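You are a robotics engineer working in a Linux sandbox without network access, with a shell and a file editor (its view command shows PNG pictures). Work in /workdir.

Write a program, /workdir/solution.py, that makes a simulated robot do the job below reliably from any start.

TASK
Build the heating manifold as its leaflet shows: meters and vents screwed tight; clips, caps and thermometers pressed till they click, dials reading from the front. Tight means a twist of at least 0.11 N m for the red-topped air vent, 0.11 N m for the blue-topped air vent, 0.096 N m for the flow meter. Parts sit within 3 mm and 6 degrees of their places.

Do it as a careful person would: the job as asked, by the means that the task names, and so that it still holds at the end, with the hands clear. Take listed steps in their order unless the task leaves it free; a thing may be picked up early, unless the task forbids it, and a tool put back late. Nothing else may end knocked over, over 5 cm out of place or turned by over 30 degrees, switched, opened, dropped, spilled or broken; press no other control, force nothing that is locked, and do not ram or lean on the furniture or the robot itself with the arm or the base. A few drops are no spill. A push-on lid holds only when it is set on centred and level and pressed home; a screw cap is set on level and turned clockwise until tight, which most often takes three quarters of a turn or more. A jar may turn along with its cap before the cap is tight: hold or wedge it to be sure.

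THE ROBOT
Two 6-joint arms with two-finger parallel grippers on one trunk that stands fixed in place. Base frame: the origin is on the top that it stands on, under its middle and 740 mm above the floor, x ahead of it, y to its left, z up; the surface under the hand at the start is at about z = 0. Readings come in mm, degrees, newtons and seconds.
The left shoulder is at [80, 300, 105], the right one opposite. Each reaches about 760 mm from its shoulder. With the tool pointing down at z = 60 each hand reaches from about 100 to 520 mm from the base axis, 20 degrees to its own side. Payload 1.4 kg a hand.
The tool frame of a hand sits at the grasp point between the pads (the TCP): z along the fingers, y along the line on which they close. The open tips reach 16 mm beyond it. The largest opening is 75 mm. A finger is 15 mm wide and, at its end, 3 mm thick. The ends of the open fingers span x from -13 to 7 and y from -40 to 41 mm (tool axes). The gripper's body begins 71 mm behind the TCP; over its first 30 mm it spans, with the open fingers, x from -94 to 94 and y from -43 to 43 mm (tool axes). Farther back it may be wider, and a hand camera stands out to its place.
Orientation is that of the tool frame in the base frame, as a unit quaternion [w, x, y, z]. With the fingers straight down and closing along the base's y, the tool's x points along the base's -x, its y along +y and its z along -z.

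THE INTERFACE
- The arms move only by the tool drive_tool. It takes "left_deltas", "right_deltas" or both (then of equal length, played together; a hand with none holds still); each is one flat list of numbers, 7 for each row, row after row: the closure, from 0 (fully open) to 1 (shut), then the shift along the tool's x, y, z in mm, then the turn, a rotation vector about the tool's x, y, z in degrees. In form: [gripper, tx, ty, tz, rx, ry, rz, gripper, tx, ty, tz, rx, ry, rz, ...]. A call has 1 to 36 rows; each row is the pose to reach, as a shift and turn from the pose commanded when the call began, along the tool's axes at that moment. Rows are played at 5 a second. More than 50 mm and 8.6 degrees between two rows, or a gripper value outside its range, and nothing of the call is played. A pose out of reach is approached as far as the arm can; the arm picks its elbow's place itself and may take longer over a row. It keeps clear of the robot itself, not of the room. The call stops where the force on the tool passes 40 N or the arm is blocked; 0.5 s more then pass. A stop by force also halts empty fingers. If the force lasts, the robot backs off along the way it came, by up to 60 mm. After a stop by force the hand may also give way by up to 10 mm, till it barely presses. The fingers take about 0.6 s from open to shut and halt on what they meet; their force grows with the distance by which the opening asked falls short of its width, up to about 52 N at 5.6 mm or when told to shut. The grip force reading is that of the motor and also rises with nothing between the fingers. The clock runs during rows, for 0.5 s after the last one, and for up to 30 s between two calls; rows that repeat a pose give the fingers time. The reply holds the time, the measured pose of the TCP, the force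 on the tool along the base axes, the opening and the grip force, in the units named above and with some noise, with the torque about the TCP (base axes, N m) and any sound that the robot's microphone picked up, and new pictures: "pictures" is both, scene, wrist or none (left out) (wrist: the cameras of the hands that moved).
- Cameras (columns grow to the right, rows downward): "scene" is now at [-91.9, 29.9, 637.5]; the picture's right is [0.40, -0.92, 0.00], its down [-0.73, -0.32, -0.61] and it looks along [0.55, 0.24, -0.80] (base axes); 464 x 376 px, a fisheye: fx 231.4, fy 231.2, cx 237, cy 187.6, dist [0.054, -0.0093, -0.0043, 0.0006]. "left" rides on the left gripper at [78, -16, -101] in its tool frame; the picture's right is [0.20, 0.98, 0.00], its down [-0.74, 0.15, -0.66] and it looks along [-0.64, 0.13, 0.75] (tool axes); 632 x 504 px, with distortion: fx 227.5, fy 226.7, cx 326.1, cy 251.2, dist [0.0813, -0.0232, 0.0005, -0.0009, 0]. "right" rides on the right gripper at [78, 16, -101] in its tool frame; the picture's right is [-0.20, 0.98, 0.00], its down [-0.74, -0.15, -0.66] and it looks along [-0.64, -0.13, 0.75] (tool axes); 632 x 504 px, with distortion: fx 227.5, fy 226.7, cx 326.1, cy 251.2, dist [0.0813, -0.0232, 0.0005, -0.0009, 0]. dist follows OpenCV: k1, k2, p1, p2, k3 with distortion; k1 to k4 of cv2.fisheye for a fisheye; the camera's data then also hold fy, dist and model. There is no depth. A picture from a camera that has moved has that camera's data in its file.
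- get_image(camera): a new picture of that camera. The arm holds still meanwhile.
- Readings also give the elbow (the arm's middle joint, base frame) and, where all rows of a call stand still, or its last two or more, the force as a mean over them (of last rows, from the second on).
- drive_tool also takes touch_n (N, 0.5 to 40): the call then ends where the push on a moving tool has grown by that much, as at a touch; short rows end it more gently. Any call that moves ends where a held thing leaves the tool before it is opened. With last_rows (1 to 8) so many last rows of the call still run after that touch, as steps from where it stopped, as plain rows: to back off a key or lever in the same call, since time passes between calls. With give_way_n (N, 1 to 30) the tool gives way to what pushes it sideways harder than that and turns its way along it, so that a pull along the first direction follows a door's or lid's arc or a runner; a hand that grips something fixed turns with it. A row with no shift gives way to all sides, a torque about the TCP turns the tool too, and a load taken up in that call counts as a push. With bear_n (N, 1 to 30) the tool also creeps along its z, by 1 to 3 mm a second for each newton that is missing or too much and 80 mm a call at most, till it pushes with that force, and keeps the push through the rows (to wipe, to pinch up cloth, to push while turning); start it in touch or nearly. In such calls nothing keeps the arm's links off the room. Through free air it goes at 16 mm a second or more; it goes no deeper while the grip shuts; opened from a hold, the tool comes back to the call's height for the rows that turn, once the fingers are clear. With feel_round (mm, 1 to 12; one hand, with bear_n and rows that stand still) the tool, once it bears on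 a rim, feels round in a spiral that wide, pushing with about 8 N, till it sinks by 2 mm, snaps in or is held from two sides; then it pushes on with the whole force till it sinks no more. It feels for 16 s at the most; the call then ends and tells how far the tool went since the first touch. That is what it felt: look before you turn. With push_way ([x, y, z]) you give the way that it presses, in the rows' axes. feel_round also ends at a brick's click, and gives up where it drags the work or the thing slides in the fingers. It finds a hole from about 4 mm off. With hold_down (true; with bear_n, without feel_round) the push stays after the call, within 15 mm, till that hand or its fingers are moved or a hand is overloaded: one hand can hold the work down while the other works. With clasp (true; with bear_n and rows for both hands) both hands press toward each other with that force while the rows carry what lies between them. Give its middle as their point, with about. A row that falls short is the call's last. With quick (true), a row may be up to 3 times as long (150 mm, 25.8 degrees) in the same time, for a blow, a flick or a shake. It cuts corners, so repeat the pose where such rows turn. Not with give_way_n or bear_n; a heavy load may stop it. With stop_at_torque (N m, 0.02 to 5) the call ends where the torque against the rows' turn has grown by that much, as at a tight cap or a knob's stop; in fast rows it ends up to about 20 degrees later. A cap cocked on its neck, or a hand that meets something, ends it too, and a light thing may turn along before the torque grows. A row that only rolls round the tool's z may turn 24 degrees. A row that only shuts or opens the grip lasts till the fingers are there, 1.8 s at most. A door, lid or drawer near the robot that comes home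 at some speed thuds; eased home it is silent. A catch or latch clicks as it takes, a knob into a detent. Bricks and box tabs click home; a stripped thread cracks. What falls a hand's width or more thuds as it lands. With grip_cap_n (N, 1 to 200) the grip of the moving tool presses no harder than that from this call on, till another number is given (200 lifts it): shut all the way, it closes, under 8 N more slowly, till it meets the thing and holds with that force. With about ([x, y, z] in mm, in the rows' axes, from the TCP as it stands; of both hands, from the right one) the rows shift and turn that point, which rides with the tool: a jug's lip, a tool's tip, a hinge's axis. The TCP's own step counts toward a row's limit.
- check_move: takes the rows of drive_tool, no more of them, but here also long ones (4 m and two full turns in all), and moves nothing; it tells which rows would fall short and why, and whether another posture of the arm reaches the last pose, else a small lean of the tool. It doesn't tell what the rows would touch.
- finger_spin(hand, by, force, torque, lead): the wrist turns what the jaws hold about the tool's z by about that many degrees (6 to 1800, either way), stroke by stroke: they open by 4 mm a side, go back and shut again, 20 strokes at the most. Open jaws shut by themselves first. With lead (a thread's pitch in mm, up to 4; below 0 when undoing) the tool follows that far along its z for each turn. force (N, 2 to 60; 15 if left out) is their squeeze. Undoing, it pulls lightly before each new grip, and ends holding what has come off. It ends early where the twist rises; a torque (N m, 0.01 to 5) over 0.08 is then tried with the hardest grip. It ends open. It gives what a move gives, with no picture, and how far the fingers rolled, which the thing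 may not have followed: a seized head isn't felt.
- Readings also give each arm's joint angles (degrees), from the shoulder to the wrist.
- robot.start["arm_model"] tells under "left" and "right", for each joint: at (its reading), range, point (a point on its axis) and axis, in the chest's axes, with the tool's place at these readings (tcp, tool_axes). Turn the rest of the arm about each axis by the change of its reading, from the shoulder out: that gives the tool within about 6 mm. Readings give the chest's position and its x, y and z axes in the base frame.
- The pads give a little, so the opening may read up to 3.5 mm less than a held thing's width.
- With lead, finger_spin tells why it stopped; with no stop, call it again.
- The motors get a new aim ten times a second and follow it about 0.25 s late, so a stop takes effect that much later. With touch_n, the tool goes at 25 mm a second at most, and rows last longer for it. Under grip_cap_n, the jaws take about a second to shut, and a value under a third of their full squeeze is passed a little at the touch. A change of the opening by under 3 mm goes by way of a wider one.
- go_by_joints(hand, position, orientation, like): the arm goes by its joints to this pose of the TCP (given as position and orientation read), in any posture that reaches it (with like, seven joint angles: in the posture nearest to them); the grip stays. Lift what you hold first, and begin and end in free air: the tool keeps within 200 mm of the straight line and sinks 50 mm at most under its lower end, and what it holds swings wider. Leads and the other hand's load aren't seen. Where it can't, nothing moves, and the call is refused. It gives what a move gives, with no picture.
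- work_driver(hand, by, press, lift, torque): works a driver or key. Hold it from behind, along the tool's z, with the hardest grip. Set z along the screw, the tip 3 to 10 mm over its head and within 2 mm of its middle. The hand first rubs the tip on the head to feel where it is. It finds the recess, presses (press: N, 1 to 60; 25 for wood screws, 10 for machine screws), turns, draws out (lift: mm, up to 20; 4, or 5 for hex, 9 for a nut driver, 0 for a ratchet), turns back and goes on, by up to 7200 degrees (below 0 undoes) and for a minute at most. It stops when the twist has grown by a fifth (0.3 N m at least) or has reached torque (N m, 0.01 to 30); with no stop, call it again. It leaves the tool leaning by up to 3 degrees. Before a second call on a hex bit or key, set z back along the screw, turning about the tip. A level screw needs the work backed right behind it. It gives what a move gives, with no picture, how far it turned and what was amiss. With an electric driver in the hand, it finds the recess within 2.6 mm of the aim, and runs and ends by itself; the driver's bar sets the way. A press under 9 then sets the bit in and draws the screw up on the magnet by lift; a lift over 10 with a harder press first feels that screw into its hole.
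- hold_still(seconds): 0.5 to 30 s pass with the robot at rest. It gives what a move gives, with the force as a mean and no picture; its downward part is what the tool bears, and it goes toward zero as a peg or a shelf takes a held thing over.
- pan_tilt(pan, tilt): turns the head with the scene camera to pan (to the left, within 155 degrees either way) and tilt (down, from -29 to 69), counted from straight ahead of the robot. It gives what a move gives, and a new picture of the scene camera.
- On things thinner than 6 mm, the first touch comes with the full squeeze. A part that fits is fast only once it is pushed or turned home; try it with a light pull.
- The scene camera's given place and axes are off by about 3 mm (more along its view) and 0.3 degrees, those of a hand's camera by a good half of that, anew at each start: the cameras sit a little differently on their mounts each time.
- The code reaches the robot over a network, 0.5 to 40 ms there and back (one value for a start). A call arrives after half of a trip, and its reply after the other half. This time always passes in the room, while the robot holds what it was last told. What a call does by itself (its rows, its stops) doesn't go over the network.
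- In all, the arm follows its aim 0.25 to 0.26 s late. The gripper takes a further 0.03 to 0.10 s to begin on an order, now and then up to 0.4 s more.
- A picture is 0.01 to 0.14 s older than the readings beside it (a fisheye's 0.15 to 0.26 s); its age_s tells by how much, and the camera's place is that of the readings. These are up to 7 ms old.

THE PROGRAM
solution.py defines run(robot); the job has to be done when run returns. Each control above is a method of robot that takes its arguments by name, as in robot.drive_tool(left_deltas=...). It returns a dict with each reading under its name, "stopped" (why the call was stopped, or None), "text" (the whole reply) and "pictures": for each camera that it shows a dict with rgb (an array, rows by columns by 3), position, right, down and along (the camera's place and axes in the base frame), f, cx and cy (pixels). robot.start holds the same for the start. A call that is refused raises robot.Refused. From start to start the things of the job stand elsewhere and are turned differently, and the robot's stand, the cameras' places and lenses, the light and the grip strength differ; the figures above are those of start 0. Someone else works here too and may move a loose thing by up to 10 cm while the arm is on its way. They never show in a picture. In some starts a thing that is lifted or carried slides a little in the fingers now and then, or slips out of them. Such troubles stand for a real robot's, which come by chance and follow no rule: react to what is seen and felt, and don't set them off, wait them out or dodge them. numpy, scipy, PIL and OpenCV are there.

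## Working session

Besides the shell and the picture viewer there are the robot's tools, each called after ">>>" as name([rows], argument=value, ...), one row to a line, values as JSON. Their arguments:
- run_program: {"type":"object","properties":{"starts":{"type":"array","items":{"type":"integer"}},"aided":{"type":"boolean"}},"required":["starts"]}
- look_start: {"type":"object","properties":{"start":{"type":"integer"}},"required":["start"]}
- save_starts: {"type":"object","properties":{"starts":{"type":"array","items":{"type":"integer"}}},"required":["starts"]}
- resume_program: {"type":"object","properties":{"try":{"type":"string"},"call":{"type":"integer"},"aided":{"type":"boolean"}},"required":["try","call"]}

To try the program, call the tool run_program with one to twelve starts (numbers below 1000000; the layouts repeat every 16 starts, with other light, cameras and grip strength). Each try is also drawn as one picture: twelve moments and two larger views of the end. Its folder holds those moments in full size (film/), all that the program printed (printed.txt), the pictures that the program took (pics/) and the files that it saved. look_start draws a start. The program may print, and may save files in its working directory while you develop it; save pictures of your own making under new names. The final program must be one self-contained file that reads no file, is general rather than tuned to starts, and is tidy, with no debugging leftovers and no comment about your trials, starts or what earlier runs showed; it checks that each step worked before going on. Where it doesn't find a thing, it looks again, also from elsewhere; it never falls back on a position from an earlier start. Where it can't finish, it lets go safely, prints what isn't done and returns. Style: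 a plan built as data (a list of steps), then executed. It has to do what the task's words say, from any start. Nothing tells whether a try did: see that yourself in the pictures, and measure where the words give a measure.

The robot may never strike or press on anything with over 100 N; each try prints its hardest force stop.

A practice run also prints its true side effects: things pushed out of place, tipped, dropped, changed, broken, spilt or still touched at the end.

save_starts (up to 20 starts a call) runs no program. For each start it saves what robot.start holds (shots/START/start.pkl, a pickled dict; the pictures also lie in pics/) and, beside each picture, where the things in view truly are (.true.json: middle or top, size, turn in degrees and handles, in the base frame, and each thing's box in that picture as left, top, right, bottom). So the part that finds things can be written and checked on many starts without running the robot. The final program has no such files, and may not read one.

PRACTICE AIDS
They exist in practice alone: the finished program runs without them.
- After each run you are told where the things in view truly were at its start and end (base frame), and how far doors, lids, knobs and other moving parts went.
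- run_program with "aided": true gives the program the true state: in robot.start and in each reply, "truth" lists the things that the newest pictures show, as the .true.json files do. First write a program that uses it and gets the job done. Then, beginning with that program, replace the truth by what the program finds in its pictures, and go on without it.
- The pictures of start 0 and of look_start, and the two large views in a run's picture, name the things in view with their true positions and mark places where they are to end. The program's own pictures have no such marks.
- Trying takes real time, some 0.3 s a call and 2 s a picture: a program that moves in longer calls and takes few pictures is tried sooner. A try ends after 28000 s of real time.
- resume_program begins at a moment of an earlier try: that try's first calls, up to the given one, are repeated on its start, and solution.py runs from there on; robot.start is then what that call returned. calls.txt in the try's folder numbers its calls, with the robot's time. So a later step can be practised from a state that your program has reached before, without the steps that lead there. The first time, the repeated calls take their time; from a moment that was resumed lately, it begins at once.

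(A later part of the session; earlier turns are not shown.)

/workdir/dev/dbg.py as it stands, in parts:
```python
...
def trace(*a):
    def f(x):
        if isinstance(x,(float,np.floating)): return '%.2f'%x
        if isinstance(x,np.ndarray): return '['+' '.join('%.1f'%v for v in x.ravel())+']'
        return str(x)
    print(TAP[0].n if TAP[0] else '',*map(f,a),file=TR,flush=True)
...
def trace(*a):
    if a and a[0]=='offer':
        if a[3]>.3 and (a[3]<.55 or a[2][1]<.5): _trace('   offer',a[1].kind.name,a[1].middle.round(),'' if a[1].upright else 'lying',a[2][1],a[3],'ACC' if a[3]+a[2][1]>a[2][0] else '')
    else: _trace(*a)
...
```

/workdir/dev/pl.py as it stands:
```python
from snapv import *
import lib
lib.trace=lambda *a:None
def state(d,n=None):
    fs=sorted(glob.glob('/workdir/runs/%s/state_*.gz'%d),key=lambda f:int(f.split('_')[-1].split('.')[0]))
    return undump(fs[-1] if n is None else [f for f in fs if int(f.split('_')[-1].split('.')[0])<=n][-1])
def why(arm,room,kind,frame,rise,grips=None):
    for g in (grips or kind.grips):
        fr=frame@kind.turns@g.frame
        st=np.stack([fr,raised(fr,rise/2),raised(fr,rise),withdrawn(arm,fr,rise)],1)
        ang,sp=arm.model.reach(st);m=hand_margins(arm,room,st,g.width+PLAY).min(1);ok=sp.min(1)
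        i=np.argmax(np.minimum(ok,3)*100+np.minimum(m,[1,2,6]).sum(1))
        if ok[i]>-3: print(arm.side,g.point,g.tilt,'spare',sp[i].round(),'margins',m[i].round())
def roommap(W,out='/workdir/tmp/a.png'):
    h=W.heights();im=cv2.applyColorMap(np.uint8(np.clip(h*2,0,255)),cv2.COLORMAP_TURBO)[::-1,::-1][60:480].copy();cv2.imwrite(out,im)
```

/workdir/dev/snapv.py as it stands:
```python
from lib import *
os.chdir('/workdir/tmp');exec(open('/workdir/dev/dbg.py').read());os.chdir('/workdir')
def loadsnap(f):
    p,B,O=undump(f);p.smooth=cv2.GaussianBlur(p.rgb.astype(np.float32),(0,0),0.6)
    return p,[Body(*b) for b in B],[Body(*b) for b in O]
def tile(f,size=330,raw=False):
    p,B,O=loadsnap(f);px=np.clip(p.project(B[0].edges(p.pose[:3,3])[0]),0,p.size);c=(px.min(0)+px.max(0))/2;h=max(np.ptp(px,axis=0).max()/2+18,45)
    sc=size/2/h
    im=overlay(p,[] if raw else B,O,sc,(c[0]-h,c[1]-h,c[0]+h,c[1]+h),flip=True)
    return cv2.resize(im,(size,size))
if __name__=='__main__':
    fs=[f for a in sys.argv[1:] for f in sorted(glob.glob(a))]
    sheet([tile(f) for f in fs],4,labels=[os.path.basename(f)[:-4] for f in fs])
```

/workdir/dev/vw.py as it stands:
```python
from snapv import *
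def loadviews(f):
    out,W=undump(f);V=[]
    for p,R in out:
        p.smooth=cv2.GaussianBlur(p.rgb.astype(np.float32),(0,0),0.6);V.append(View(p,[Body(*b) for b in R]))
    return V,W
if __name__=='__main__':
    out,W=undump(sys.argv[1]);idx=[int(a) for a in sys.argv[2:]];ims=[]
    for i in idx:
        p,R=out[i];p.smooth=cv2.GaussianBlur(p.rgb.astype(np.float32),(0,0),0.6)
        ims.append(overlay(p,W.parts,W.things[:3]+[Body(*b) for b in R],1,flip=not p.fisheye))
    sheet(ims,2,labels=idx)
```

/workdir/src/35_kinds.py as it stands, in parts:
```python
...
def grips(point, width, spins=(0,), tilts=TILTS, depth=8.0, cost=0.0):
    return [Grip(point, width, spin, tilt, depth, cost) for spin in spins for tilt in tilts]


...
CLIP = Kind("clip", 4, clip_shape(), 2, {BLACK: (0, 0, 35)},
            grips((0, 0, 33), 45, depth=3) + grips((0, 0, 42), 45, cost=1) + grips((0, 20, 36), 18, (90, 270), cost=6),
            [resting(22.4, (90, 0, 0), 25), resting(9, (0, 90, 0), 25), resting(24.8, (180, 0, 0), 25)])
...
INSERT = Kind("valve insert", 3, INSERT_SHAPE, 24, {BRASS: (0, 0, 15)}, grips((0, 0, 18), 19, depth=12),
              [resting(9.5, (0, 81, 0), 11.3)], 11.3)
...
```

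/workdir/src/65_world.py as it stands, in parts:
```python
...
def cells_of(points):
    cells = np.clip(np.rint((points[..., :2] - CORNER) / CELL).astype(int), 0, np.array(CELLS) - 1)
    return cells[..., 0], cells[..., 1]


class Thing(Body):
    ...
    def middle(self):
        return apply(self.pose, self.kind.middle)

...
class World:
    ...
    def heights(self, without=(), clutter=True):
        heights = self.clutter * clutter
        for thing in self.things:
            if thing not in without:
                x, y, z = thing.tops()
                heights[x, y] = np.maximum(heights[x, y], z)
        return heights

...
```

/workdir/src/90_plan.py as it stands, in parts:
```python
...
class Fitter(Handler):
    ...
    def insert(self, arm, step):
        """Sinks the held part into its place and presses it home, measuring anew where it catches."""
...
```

```bash
cd /workdir; cat > dev/st.py <<'E'
import sys,glob,re,numpy as np,collections
np.set_printoptions(suppress=True,precision=2,linewidth=170)
D=collections.defaultdict(list)
def nums(s): return [float(x) for x in re.findall(r'-?\d+\.?\d*',s)]
for a in sys.argv[1:]:
  for f in sorted(glob.glob('/workdir/runs/%s/trace.txt'%a)):
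    kind=step=None;last=None;nsp=0;turned=False
    for l in open(f):
        w=l.split()
        if len(w)<2: continue
        if w[1]=='####': step=' '.join(l.split(' on the')[0].split()[-1:]);turned=False
        if w[1]=='==': kind=l.split('[')[0].split()[-1];nsp=0
        body=l.split(w[1],1)[1].split('T[')[0]
        if w[1]=='spot': D['spot%d'%min(nsp,1),kind].append(nums(body)[:1]);nsp+=1
        if w[1]=='shut': D['width',kind].append(nums(body)[:1])
        if w[1]=='gauge': D['gauge',kind].append([max(nums(body.split(']')[0]))/10]+list(np.abs(nums(body.split(']')[1]))))
        if w[1]=='confirm':
            n=nums(body);D['conf'+'T'*turned,step].append([n[0],np.hypot(n[1],n[2]),n[3],np.hypot(n[4],n[5]),n[6]])
        if w[1]=='press': n=nums(body);D['press'+('S' if 'snap' in l else ''),step].append([n[0],np.hypot(n[1],n[2]),n[3]])
        if w[1]=='sink' and w[2]=='1': D['stall',step].append([nums(body)[3]])
        if w[1]=='turning': D['span',step].append(nums(body));turned=True
        if w[1]=='turn':
            n=nums(body)
            if w[4]=='False': D['idle',step].append([n[2],np.hypot(n[3],n[4])])
            elif last and last[4]=='True' : D['test',step].append([n[0],n[1],n[2]])
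        last=w if w[1]=='turn' else (last if w[1]=='#' else None)
for k in sorted(D):
    v=np.array(D[k]);print('%-7s %-11s n=%3d'%(*k,len(v)),'min',v.min(0),'med',np.median(v,0),'max',v.max(0))
E
python dev/st.py '019*' | sed 's/  */ /g'; grep -h 'END\|  #' runs/019*/trace.txt | grep -v 'torque grew' | cut -c1-150
```

```text
conf bar n= 10 min [ 0.47 0.2 0. 0. -0.2 ] med [ 0.51 0.48 0. 0. -0.05] max [0.54 0.85 0. 0. 0.3 ]
conf cap n= 12 min [ 0.75 0.2 -0.5 0.1 0. ] med [0.83 0.75 0.2 0.34 0. ] max [0.89 1.43 0.5 0.86 0. ]
conf clip n= 20 min [ 0.62 0.1 -0.5 0.36 -0.6 ] med [0.72 0.44 0.65 0.71 0. ] max [0.87 1.75 1.7 1.22 0.4 ]
conf insert n= 14 min [ 0.64 0.32 -0.3 0.1 0. ] med [0.73 0.71 0.4 0.22 0. ] max [0.81 1.06 1.4 0.73 0. ]
conf meter n= 15 min [ 0.58 0.63 -1.4 0. -0. ] med [ 0.74 1.39 -0.9 0.22 0. ] max [ 0.81 2. -0.4 0.61 -0. ]
conf thermometer n= 8 min [ 0.86 0.22 0.6 0.22 -2.2 ] med [ 0.89 0.41 0.95 0.43 -0.65] max [0.92 0.71 1.7 0.98 0.5 ]
conf vent n= 8 min [ 0.61 0.22 -1.4 0.28 -0. ] med [ 0.65 0.96 -0.95 0.45 0. ] max [ 0.75 1.99 0.1 0.81 -0. ]
confT meter n= 15 min [ 0.69 0.1 -0.9 0. -0. ] med [0.75 0.64 0.2 0.22 0. ] max [ 0.81 1.1 1. 0.5 -0. ]
confT vent n= 8 min [ 0.62 0.36 0. 0.2 -0. ] med [0.68 0.54 0.35 0.42 0. ] max [ 0.74 0.76 0.8 0.71 -0. ]
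gauge bar n= 11 min [0.41 0. 0. 0.3 0. 0. 0. ] med [0.45 1.2 0.5 1. 0.1 0.2 0.3 ] max [0.49 5. 1.3 4.2 1.1 1.2 0.8 ]
gauge cap n= 12 min [0.62 0.2 0. 0.1 0. 0.9 0. ] med [0.7 0.85 0.2 0.5 0. 1.7 0. ] max [0.83 1.6 0.3 1.3 0.1 2.8 0.1 ]
gauge clip n= 21 min [0.56 0. 0. 0. 0. 0. 0. ] med [0.7 0.3 0.2 0.5 0.1 1. 0.1] max [0.84 1.6 0.4 3.1 0.2 3.4 0.2 ]
gauge insert n= 14 min [0.56 0. 0. 0.2 0. 0.1 0. ] med [0.68 0.55 0.1 0.6 0. 0.45 0. ] max [0.76 1.2 0.2 1.1 0. 1.3 0. ]
gauge meter n= 15 min [0.52 0. 0. 0.1 0. 0. 0. ] med [0.63 0.2 0.1 1. 0.1 1. 0.1 ] max [0.67 0.9 0.3 2.2 0.2 2.2 0.1 ]
gauge thermometer n= 9 min [0.59 0.2 0. 0.2 0.1 0.1 0.4 ] med [0.8 0.5 0.2 1. 0.2 0.6 0.5] max [ 0.84 1.3 0.2 1.3 38. 0.9 138.9 ]
gauge vent n= 8 min [0.48 0.1 0. 0.1 0. 0.2 0. ] med [0.54 0.25 0.15 0.6 0.1 0.9 0.1 ] max [0.63 1.4 0.4 2.4 0.2 1.5 0.1 ]
idle meter n=134 min [-7. 0.1] med [9. 1.65] max [25. 4.25]
idle vent n= 72 min [-6. 0.22] med [8. 1.93] max [31. 4.05]
press bar n= 10 min [ 9. 0.51 -3.1 ] med [ 9. 1.94 -0.7 ] max [9. 2.62 0.5 ]
press cap n= 10 min [10. 0.64 -1.8 ] med [10. 1.17 -0.35] max [15. 1.73 0.2 ]
press insert n= 14 min [ 5. 0.4 -0.8] med [5. 0.62 0.6 ] max [5. 1.27 2.3 ]
press meter n= 15 min [5. 0.28 2.6 ] med [5. 0.7 3.5] max [5. 1.49 4.1 ]
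press thermometer n= 1 min [10. 0.94 0.3 ] med [10. 0.94 0.3 ] max [10. 0.94 0.3 ]
press vent n= 8 min [5. 0. 3.] med [5. 0.74 3.35] max [5. 1.42 3.8 ]
pressS cap n= 12 min [10. 0.72 -4.6 ] med [15. 1.79 -2.8 ] max [20. 3. -2.1]
pressS clip n= 20 min [10. 0.22 -1.8 ] med [10. 0.97 -0.6 ] max [10. 1.71 3.3 ]
pressS thermometer n= 8 min [10. 0.61 -1.5 ] med [10. 0.71 -0.55] max [15. 1.48 -0. ]
span meter n= 15 min [ 7.5 120. 11.32] med [ 15. 120. 11.74] max [ 22.5 120. 12.24]
span vent n= 8 min [ 7.5 120. 11.44] med [ 22.5 120. 11.56] max [ 30. 120. 11.78]
spot0 bar n= 10 min [0.49] med [0.54] max [0.61]
spot0 cap n= 12 min [0.89] med [0.93] max [0.93]
spot0 clip n= 21 min [0.52] med [0.91] max [0.94]
spot0 insert n= 16 min [0.06] med [0.67] max [0.74]
spot0 meter n= 15 min [0.7] med [0.74] max [0.76]
spot0 thermometer n= 8 min [0.8] med [0.89] max [0.94]
spot0 vent n= 8 min [0.62] med [0.67] max [0.71]
spot1 bar n= 10 min [0.41] med [0.46] max [0.49]
spot1 cap n= 12 min [0.66] med [0.76] max [0.85]
spot1 clip n= 21 min [0.67] med [0.84] max [0.9]
spot1 insert n= 15 min [0.11] med [0.6] max [0.66]
spot1 meter n= 15 min [0.52] med [0.6] max [0.68]
spot1 thermometer n= 8 min [0.7] med [0.79] max [0.86]
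spot1 vent n= 8 min [0.45] med [0.55] max [0.63]
stall cap n= 1 min [8.8] med [8.8] max [8.8]
stall insert n= 1 min [3.1] med [3.1] max [3.1]
stall meter n= 2 min [6.7] med [6.95] max [7.2]
stall thermometer n= 1 min [9.9] med [9.9] max [9.9]
stall vent n= 1 min [4.5] med [4.5] max [4.5]
test meter n= 25 min [1077.62 1.48 -23. ] med [1089.16 12.45 28. ] max [1158.37 13.65 49. ]
test vent n= 18 min [1083.67 0.65 -19. ] med [1107.41 12.24 20.5 ] max [1205.57 13.53 47. ]
width bar n= 10 min [33.7] med [33.8] max [34.]
width cap n= 12 min [30.9] med [31.8] max [32.]
width clip n= 21 min [17.4] med [44.] max [44.2]
width insert n= 14 min [18.3] med [18.6] max [19.]
width meter n= 15 min [19.6] med [20.1] max [20.8]
width thermometer n= 8 min [38.2] med [38.5] max [38.7]
width vent n= 8 min [27.2] med [27.5] max [27.8]
651 END t=1392 cpu=87 mem=373
691 END t=1356 cpu=74 mem=365
138   #  left hand out of reach, approached as far as the arm can: row 7 (row 7: joint 4 at its end (1 is at the shoulder); short by 4.0 mm and 0.0 de
652 END t=1352 cpu=124 mem=427
669 END t=1418 cpu=105 mem=404
602 END t=1430 cpu=228 mem=453
```

```bash
cd /workdir; grep -h -B1 -A6 '138.9' runs/019*/trace.txt | cut -c1-120; echo; for s in 23 24; do grep -A7 'TROUBLE no' runs/019_start$s/trace.txt | grep -v 'came\|spot\|shut\|gauge' | cut -c1-100; grep 'ACC' runs/019_start$s/trace.txt | head -5; done; echo; cat runs/019*/trace.txt | grep ' turn \|turning\|####' | awk '/####/{if(o)print o;o=$4" "$5} /turning/{o=o" "$3" "$4} / turn /{if($5=="True")o=o" | "int($3)" "int($4)" "$6; else l=$6; if($5=="False"&&$3>900)o=o" f"$6} END{print o}' | grep '|' | sed 's/\.00//g' | cut -c1-150
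```

```text
634 shut 38.60 [2.0 0.7 0.6 -0.1 -0.0 -145.1]
637 gauge [8.0] [-0.3 0.2 0.3 -38.0 0.1 -138.9]
640 gauge [7.9] [-0.2 0.1 0.2 -0.2 -0.1 -0.4]
641 came [-1.0 0.4 0.9 -0.1 -0.1 0.1]
642 came [0.3 -1.0 -0.5 0.1 0.1 -0.2]
643 came [-0.7 1.1 0.1 0.0 0.1 -0.0]
644 sink 0 [0.3 0.1 15.3 0.1 0.1 0.0]
645 sink 0 [0.3 0.2 9.9 0.1 -0.0 0.0]

137 TROUBLE no clip is within reach
138   #  left hand out of reach, approached as far as the arm can: row 7 (row 7: joint 4 at its end 
140 hunt ['clip'] right [311.9 -213.9 141.3] 5
143 == clip [252.2 -170.7 41.9] right 22.50 4.97 True
--
544 TROUBLE no blue vent is within reach
546 hunt ['blue vent'] left [322.7 81.5 159.5] 1
548 hunt ['blue vent'] left [144.7 -113.4 148.8] 1
550 == blue vent [166.5 -200.9 29.4] left 22.50 4.07 True
22    offer blue vent [470.0 629.0 31.0] lying 0.85 0.43 ACC
556 TROUBLE no blue vent is within reach
558 hunt ['blue vent'] right [1.9 -666.6 147.9] 1
561 hunt ['blue vent'] right [312.2 -214.0 141.3] 1
563 == blue vent [146.5 -169.9 29.4] left 22.50 4.17 True
22    offer blue bar [339.0 518.0 42.0]  0.62 0.51 ACC
22    offer blue vent [472.0 618.0 31.0] lying 0.85 0.41 ACC
34    offer red bar [336.0 598.0 42.0]  0.61 0.52 ACC

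flow meter left 22.50 | 959 118 1 | 1077 12 49
flow meter left 22.50 f20 | 1079 1 -14 | 1089 12 34
flow meter left 7.50 f18 | 1074 8 -10 | 1084 11 48
red vent right 22.50 f25 | 1080 3 -8 | 1090 12 38
blue vent left 7.50 f17 | 1073 10 -20 | 1083 11 38
flow meter left 15 f11 | 1078 2 -17 | 1088 12 33
flow meter left 22.50 f23 | 1078 3 2 | 1088 13 24 | 1102 1 -22 | 1112 13 24 | 1125 2 -23 | 1135 13 20 | 1148 2 -11 | 1158 13 28
flow meter left 15 f18 | 1079 4 -14 | 1089 12 30
red vent left 22.50 f20 | 1080 7 -13 | 1090 12 39
blue vent left 22.50 f21 | 1079 4 -12 | 1089 13 17 | 1102 0 -17 | 1112 13 15 | 1125 1 -19 | 1135 13 21 | 1148 0 -15 | 1158 13 20 | 1172 0 -13 | 1182 1
flow meter left 15 f10 | 1078 3 -7 | 1088 12 40
flow meter left 15 f20 | 1078 4 -12 | 1088 13 32
flow meter left 15 f20 | 1078 2 -11 | 1088 11 40
red vent left 22.50 f21 | 1078 3 -21 | 1088 12 30
blue vent left 22.50 f31 | 1081 8 -22 | 1091 12 47
flow meter left 15 f17 | 1076 2 -7 | 1086 11 41
flow meter left 22.50 f25 | 1079 2 -2 | 1089 12 27
flow meter left 7.50 f21 | 1074 10 -13 | 1084 12 24 | 1097 1 -18 | 1107 13 24 | 1120 1 -3 | 1130 12 28
red vent left 22.50 f13 | 1077 7 -13 | 1087 11 40
blue vent right 30 f19 | 1077 2 -14 | 1087 12 47
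flow meter left 22.50 f23 | 1077 2 -8 | 1087 12 41
flow meter left 22.50 f24 | 1078 3 -11 | 1088 12 38
flow meter left 15 f18 | 1079 3 -8 | 1089 12 33
```

```bash
cd /workdir; export OMP_NUM_THREADS=1 OPENBLAS_NUM_THREADS=1; ls runs/019_start2[34]/views; python - <<'E'
import sys;sys.path.insert(0,'dev')
from pl import *
H=state('019_start23',137);print([(p.kind.name,p.middle.round(),p.upright) for p in H.world.parts if p.kind is CLIP and not p.fitted])
E
sed -n 1,14p runs/019_start24/trace.txt | cut -c1-100; python dev/vw.py $(ls runs/019_start24/views/* | head -1) 0 5 6 7 2>&1 | tail -3
```

```text
runs/019_start23/views:
0038.pkl
0143.pkl
0384.pkl
0550.pkl

runs/019_start24/views:
0034.pkl
0410.pkl
0563.pkl
[('clip', array([ 252., -168.,   42.]), np.False_)]
22    offer blue bar [339.0 518.0 42.0]  0.64 0.51 
22    offer blue bar [339.0 518.0 42.0]  0.63 0.51 
22    offer blue bar [339.0 518.0 42.0]  0.63 0.51 
22    offer blue bar [339.0 518.0 42.0]  0.62 0.51 ACC
22    offer blue vent [472.0 618.0 31.0] lying 0.85 0.38 
22    offer blue vent [472.0 618.0 31.0] lying 0.85 0.41 ACC
22 hunt ['red bar'] left [362.9 628.4 143.8] 0
24 hunt ['red bar'] right [19.9 -662.7 209.0] 0
27 hunt ['red bar'] right [312.2 -214.0 141.3] 0
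29 hunt ['red bar'] right [400.1 -6.8 217.7] 0
31 hunt ['red bar'] left [491.2 486.2 179.5] 0
34    offer red bar [336.0 598.0 42.0]  0.61 0.52 ACC
34 #### 0 red bar on the plate, set in t=121
34 == red bar [336.3 597.8 42.0] left 22.50 4.95 True
```

View /workdir/tmp/a.png

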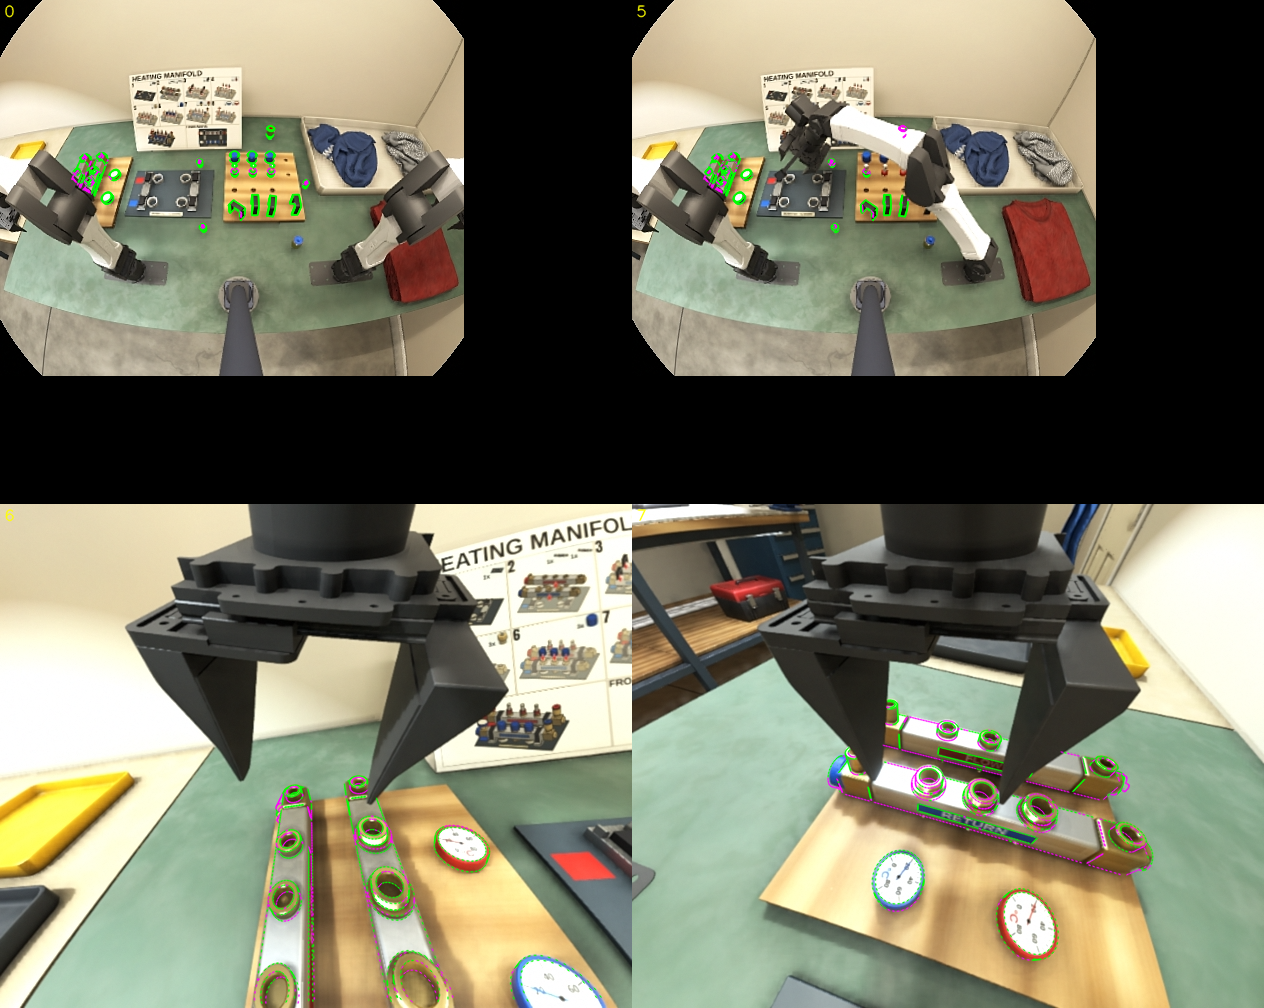

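```bash
cd /workdir; export OMP_NUM_THREADS=1 OPENBLAS_NUM_THREADS=1; python - <<'E'
import sys;sys.path.insert(0,'dev')
from pl import *
H=state('019_start25');W=H.world
p=[p for p in W.parts if p.kind is INSERT and not p.fitted];print([q.middle for q in p]);p=p[0]
room=W.room([p]);print(W.heights([p])[cells_of(np.array([[x,p.middle[1]] for x in range(660,760,10)]))])
why(H.arms[1],room,INSERT,p.pose,16,INSERT.grips[14:])
roommap(W)
E
grep -h -i 'insert' runs/019_start25/trace.txt | tail -22 | head -8 | cut -c1-100
```

```text
[array([ 695.48, -132.86,    9.95])]
[  0.   0.   0.   0.   0.   0.   0.   0. 400. 400.]
553 hunt ['valve insert'] right [71.4 -98.0 168.0] 1
555 hunt ['valve insert'] left [440.4 398.1 188.2] 1
558 hunt ['valve insert'] left [486.2 455.0 211.9] 1
560 hunt ['valve insert'] left [201.4 744.4 175.4] 1
562 hunt ['valve insert'] left [228.4 168.3 192.1] 1
564 hunt ['valve insert'] left [490.8 486.4 179.5] 1
566 TROUBLE no valve insert is within reach
568 hunt ['valve insert'] right [365.6 -349.1 155.6] 1
```

View /workdir/tmp/a.png

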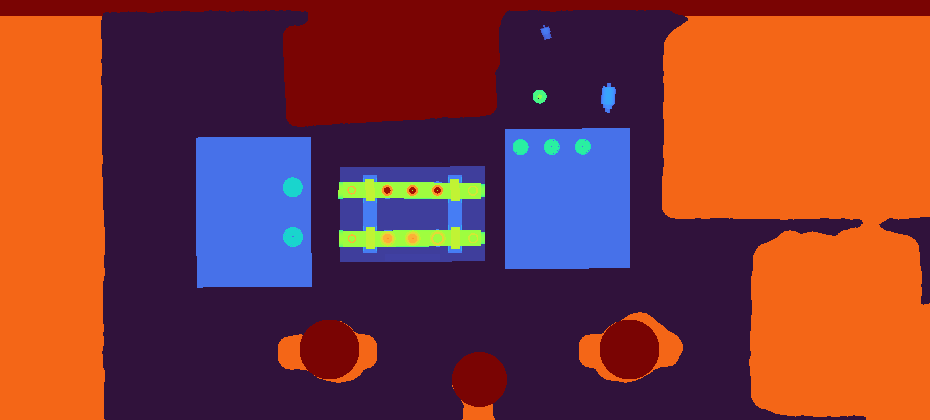

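```bash
cd /workdir && wc -l src/*.py dev/*.py
```

```text
   128 src/10_geometry.py
   147 src/20_shapes.py
    93 src/30_models.py
    77 src/35_kinds.py
   140 src/40_fit.py
   146 src/45_view.py
   189 src/50_kinematics.py
   164 src/60_arm.py
   167 src/65_world.py
   220 src/70_finding.py
   218 src/75_planning.py
   152 src/80_looking.py
   181 src/85_handling.py
   253 src/90_plan.py
    23 dev/aid.py
    12 dev/an1.py
    34 dev/armx.py
    41 dev/ba.py
    59 dev/cal1.py
    21 dev/cm1.py
    10 dev/d1.py
    16 dev/d2.py
    12 dev/d3.py
    13 dev/d4.py
    14 dev/data.py
    97 dev/dbg.py
     9 dev/ed.py
    19 dev/err1.py
    43 dev/err2.py
    30 dev/ex1.py
    23 dev/ex10.py
    38 dev/ex11.py
    20 dev/ex12.py
    12 dev/ex13.py
    19 dev/ex2.py
    21 dev/ex3.py
    23 dev/ex4.py
    35 dev/ex5.py
    12 dev/ex6.py
    45 dev/ex7.py
    22 dev/ex8.py
    37 dev/ex9.py
    46 dev/exlib.py
    22 dev/f1.py
    13 dev/full.py
    71 dev/geo.py
    13 dev/lab1.py
    27 dev/lab2.py
    20 dev/lab3.py
    12 dev/lag1.py
    12 dev/lag2.py
    35 dev/lib.py
    11 dev/mo.py
    16 dev/mont.py
   136 dev/old80.py
    17 dev/ortho.py
    15 dev/pl.py
    25 dev/plate0.py
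    29 dev/plate1.py
    30 dev/prof.py
     8 dev/s1.py
    17 dev/s2.py
    19 dev/sh.py
    13 dev/snapv.py
    28 dev/st.py
    26 dev/sv.py
    24 dev/sv2.py
    19 dev/t1.py
    16 dev/t2.py
     7 dev/t3.py
     2 dev/t4.py
    20 dev/t5.py
    12 dev/vw.py
     8 dev/w3.py
    14 dev/w4.py
    18 dev/w5.py
    84 dev/world1.py
     9 dev/world2.py
    15 dev/world3.py
    15 dev/world4.py
  3959 total
```

```bash
cd /workdir && cat src/90_plan.py
```

```text
# ---------------------------------------------------------------------------
# The leaflet as a list of steps, and how a step is carried out
# ---------------------------------------------------------------------------

SET, CLICK, SCREW = "set in", "pressed till it clicks", "screwed tight"


@dataclass(eq=False)
class Step:
    """A part goes to a place (x, y, z, yaw) on the plate or on a bar. It begins to enter at the height entry
    over that place, and stands at the height proud till it is fastened."""

    kind: Kind
    base: Kind
    place: tuple
    entry: float
    proud: float
    fastening: str

    def __str__(self):
        return f"{self.kind.name} on the {self.base.name if self.base else 'plate'}, {self.fastening}"


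PLAN = [
    Step(RED_BAR, None, (48, 0, 12, -90), 11, 0, SET),
    Step(BLUE_BAR, None, (-48, 0, 12, -90), 11, 0, SET),
    *(Step(CLIP, None, (x, y, 20, 90), 43, 3, CLICK) for x in (48, -48) for y in (85, -85)),
    *(Step(METER, RED_BAR, (x, 0, 53, 0), 8, 5, SCREW) for x in (0, -50, 50)),
    *(Step(INSERT, BLUE_BAR, (x, 0, 53, 0), 13, 0, SET) for x in (0, -50, 50)),
    *(Step(CAP, BLUE_BAR, (x, 0, 57, 0), 27, 3, CLICK) for x in (0, -50, 50)),
    Step(RED_VENT, RED_BAR, (121, 0, 53, 0), 8, 5, SCREW),
    Step(BLUE_VENT, BLUE_BAR, (121, 0, 53, 0), 8, 5, SCREW),
    Step(RED_DIAL, RED_BAR, (-121, 0, 53, 0), 21, 6, CLICK),
    Step(BLUE_DIAL, BLUE_BAR, (-121, 0, 53, 0), 21, 6, CLICK),
]
ATTEMPTS = 8
PITCH, SLIPPING_TWIST, TIGHT_TWIST = 1.5, 750, 0.15


class Fitter(Handler):
    """Carries out the steps."""

    def __init__(self, robot):
        super().__init__(robot)
        self.placed, self.penalties, self.chosen = {}, {}, None

    def seat(self, step):
        bars = {part.kind: part for part in self.placed.values()}
        return (bars[step.base] if step.base else self.world.plate).pose @ level_pose(*step.place)

    def carry_out(self, step):
        self.penalties = {}
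        for attempt in range(ATTEMPTS):
            self.chosen = None
            try:
                if attempt:
                    self.recover()
                if step not in self.placed:
                    self.install(step)
                if step.fastening == SCREW:
                    self.tighten(step)
                return
            except Trouble as trouble:
                print(f"{step}: {trouble}")
                trace("TROUBLE", trouble)
                for choice, penalty in ((self.chosen.arm, 1), (self.chosen.grip, 3)) if self.chosen else ():
                    self.penalties[choice] = self.penalties.get(choice, 0) + penalty
        raise Trouble("it did not work in several attempts")

    def next_transfer(self, step):
        """The cheapest transfer of a fitting part toward the seat, or else of a part that is in its way."""
        world, seat = self.world, self.seat(step)
        loose = [part for part in world.parts if not part.fitted]
        parts = [part for part in loose if part.kind is step.kind]
        parts = [part for part in parts if norm(part.pose[:3, 3] - seat[:3, 3]) < 30] or parts

        def way(part, *without):
            return choose_transfer(self.arms, world.room([part, *without]), part, seat, step.entry + 10, self.penalties)

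        transfers = [transfer for transfer in map(way, parts) if transfer]
        if transfers:
            return min(transfers, key=lambda transfer: transfer.cost)
        for part, other in itertools.product(parts, loose):
            near = min(norm(other.middle - part.middle) - part.kind.radius, norm(other.middle - seat[:3, 3]))
            if other is not part and near < 70 + other.kind.radius and way(part, other):
                transfer = choose_clearing(self.arms, world.room([other]), other, [part.middle, seat[:3, 3]])
                if transfer:
                    return transfer
        for part in parts:
            world.lose(part, in_vain=True)
        raise Trouble(f"no {step.kind.name} is within reach" if parts else f"no {step.kind.name} is to be found")

    def install(self, step):
        """Fetches a part, by way of stopovers if need be, and sets it in."""
        for _ in range(6):
            transfer = self.chosen = self.next_transfer(step)
            arm = transfer.arm
            trace("==", transfer.part.kind.name, transfer.part.middle, arm.side, transfer.grip.tilt, transfer.cost, transfer.final or transfer.goal[:3, 3])
            self.pick(transfer)
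            if transfer.final:
                break
            self.set_down(arm, transfer.goal)
        else:
            raise Trouble("the part does not get nearer to its seat")
        self.loosen_marks()
        self.bring(arm, lambda: self.seat(step), step.entry)
        self.insert(arm, step)
        part = self.release(arm)
        self.confirm(arm, part, step, step.proud * (step.fastening == SCREW))
        part.fitted, self.placed[step] = True, part
        if part.kind in BARS:
            self.world.mark(part, [1, 1, 0.5])

    def loosen_marks(self):
        """Work on the bars shifts them a little."""
        for part in self.placed.values():
            if part.kind in BARS:
                self.world.mark(part, [0.7, 0.7, 0.3])

    def insert(self, arm, step):
        """Sinks the held part into its place and presses it home, measuring anew where it catches."""
        for _ in range(3):
            seat, arm.heard = self.seat(step), ""
            if self.sink(arm, step, seat) and self.press(arm, step, seat):
                return
            self.check_hold(arm)
            arm.ease()
            arm.follow(arm.line(raised(arm.pose, step.entry + 10 - height_over(arm, seat)), 6))
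            self.gauge(arm)
            arm.come_down(raised(holding_pose(arm, self.seat(step)), step.entry + 2.5), 6, 0.7)
        raise Trouble("the part does not go in")

    def sink(self, arm, step, seat):
        """Lowers the part in stages too short to push hard, and stirs it where it catches. Tells whether it is in."""
        tool, stalls, height = holding_pose(arm, seat), 0, height_over(arm, seat)
        while height > min(step.proud + 4, (step.proud + step.entry) / 2) and "snap" not in arm.heard:
            if stalls > 2:
                return False
            stage = raised(tool, max(height - (3.5 if stalls else 8) - 4 * step.kind.load, step.proud - 3))
            circle = [moved(stage, rot(EZ * angle) @ EX * (1.5 + 1.5 * stalls)) for angle in range(0, 450, 45)]
            arm.follow(arm.line(stage, 2.5) + [arm.model.angles_for(frame) for frame in [*circle, stage] * (stalls > 0)])
            stalls = stalls + 1 if height - height_over(arm, seat) < (1.2 if stalls else 3) else 0
            height = height_over(arm, seat)
            trace("sink", stalls, twist_to(tool, arm.pose))
            self.check_hold(arm)
        return True

    def press(self, arm, step, seat):
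        """Presses the part down, and harder till it clicks if it has to. Tells whether it is home."""
        clicks = step.fastening == CLICK
        home = arm.model.angles_for(raised(holding_pose(arm, seat), 0 if clicks else step.proud))
        for force in (10, 15, 20) if clicks else (5 + 8 * step.kind.load,):
            aim = home + arm.pushing(home, seat[:3, 3], -EZ * force)
            arm.send([(arm.aim + aim) / 2, aim, aim])
            trace("press", force, twist_to(holding_pose(arm, seat), arm.pose), arm.heard.strip())
            if not clicks or "snap" in arm.heard:
                return True
        return False

    def confirm(self, arm, part, step, height):
        """Looks whether a part stands at this height over its seat."""
        spread = np.diag([1.5, 1.5, 2.5, 1, 1, 0 if part.spun else 1])
        if part.kind in BARS:
            part.pose, spread = level_pose(*part.pose[:2, 3], step.place[2], part.place()[2]), PLANAR * [1.5, 1.5, 0.6]
        picture = self.look(arm)
        support = self.world.measure(picture, part, spread, arm.bodies())
        seat = raised(self.seat(step), height)
        error = twist_to(aligned(part.pose, seat, part.kind), part.pose)
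        snap("confirm", picture, [part], self.world.things + arm.bodies())
        trace("confirm", support, error, true_error(self, part, seat))
        if part.kind in BARS:
            part.pose = level_pose(*part.pose[:2, 3], seat[2, 3], heading(part.pose[:, 0]))
        else:
            part.pose = aligned(part.pose, seat, part.kind)

    def tighten(self, step):
        """Turns a part clockwise, stroke by stroke, till it is tight, with a grip that slips before the thread suffers."""
        part = self.placed[step]
        stroke = self.chosen = choose_stroke(self.arms, self.world.room([part]), part, self.penalties)
        if not stroke:
            raise Trouble("there is no room to turn the part")
        arm, grip, seat = stroke.arm, stroke.grip, self.seat(step)
        trace("turning", arm.side, grip.tilt, stroke.span, stroke.cost)
        arm.opening = grip.width + PLAY
        hover = withdrawn(arm, stroke.start, LIFT)
        self.travel(arm, hover, hover)
        self.look(arm)
        relative, seat = pose(-part.pose[:3, 3]) @ stroke.start, self.seat(step)
        height = part.pose[2, 3] - seat[2, 3]

        def swung(angle, lower=0.0):
            return pose(seat[:3, 3] + EZ * (height - lower), rot(-EZ * angle)) @ relative

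        def arc(start, end, stride, lower=0.0):
            angles = np.linspace(start, end, int(abs(end - start) / stride) + 2)[1:]
            return [arm.model.angles_for(swung(angle, lower)) for angle in angles]

        arm.come_down(swung(0), LIFT, 1.5)
        turned, stopped, idle = 0, False, [0.1]
        while turned < 1800:
            arm.open_to(0, grip_cap_n=SLIPPING_TWIST / grip.width)
            if abs(arm.width - grip.width) > 4:
                break
            testing = stopped
            if testing:
                arm.follow(arc(0, 15, 3), 1)
            else:
                stopped = not arm.follow(arc(0, stroke.span, 7.6, 1.5), 0, stop_at_torque=0.2)
            twist, angle = arm.reply[arm.side + "_torque"][2], -twist_to(swung(0), arm.pose)[5]
            trace(" turn", turned, angle, stopped, twist * 100, twist_to(swung(angle), arm.pose)[:3], arm.width, true_error(self, part, seat))
            arm.open_to(grip.width + PLAY)
            turned, height = turned + max(angle, 10), max(height - PITCH * angle / 360, 0)
            if testing and twist > np.median(idle) + TIGHT_TWIST:
                arm.follow(arc(angle, angle, 8))
                arm.withdraw(LIFT)
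                part.pose = raised(part.pose, seat[2, 3] + height - part.pose[2, 3])
                return self.confirm(arm, part, step, 0)
            stopped &= not testing
            idle += [twist] * (not stopped)
            arm.follow(arc(angle, 0, 8.2), 0)
        arm.open_to(grip.width + PLAY)
        raise Trouble("the part does not get tight")

    def finish(self):
        """Lets go of whatever is held and takes the hands away."""
        for arm in self.arms:
            try:
                if arm.held and arm.width > EMPTY:
                    arm.withdraw(45)
                    self.put_aside(arm)
                elif arm.pose[2, 3] < 140:
                    arm.withdraw(30)
                self.park(arm)
            except Trouble as trouble:
                print(f"{arm.side} arm: {trouble}")


def run(robot):
    fitter, left = Fitter(robot), list(PLAN)
    try:
        fitter.survey()
        while left:
            fitter.carry_out(left[0])
            left.pop(0)
    except (Trouble, robot.Refused) as trouble:
        print(f"Stopping: {trouble}")
    fitter.finish()
    for step in left:
        print(f"Not done: {step}")
    if not left:
        print("The manifold is built.")
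```

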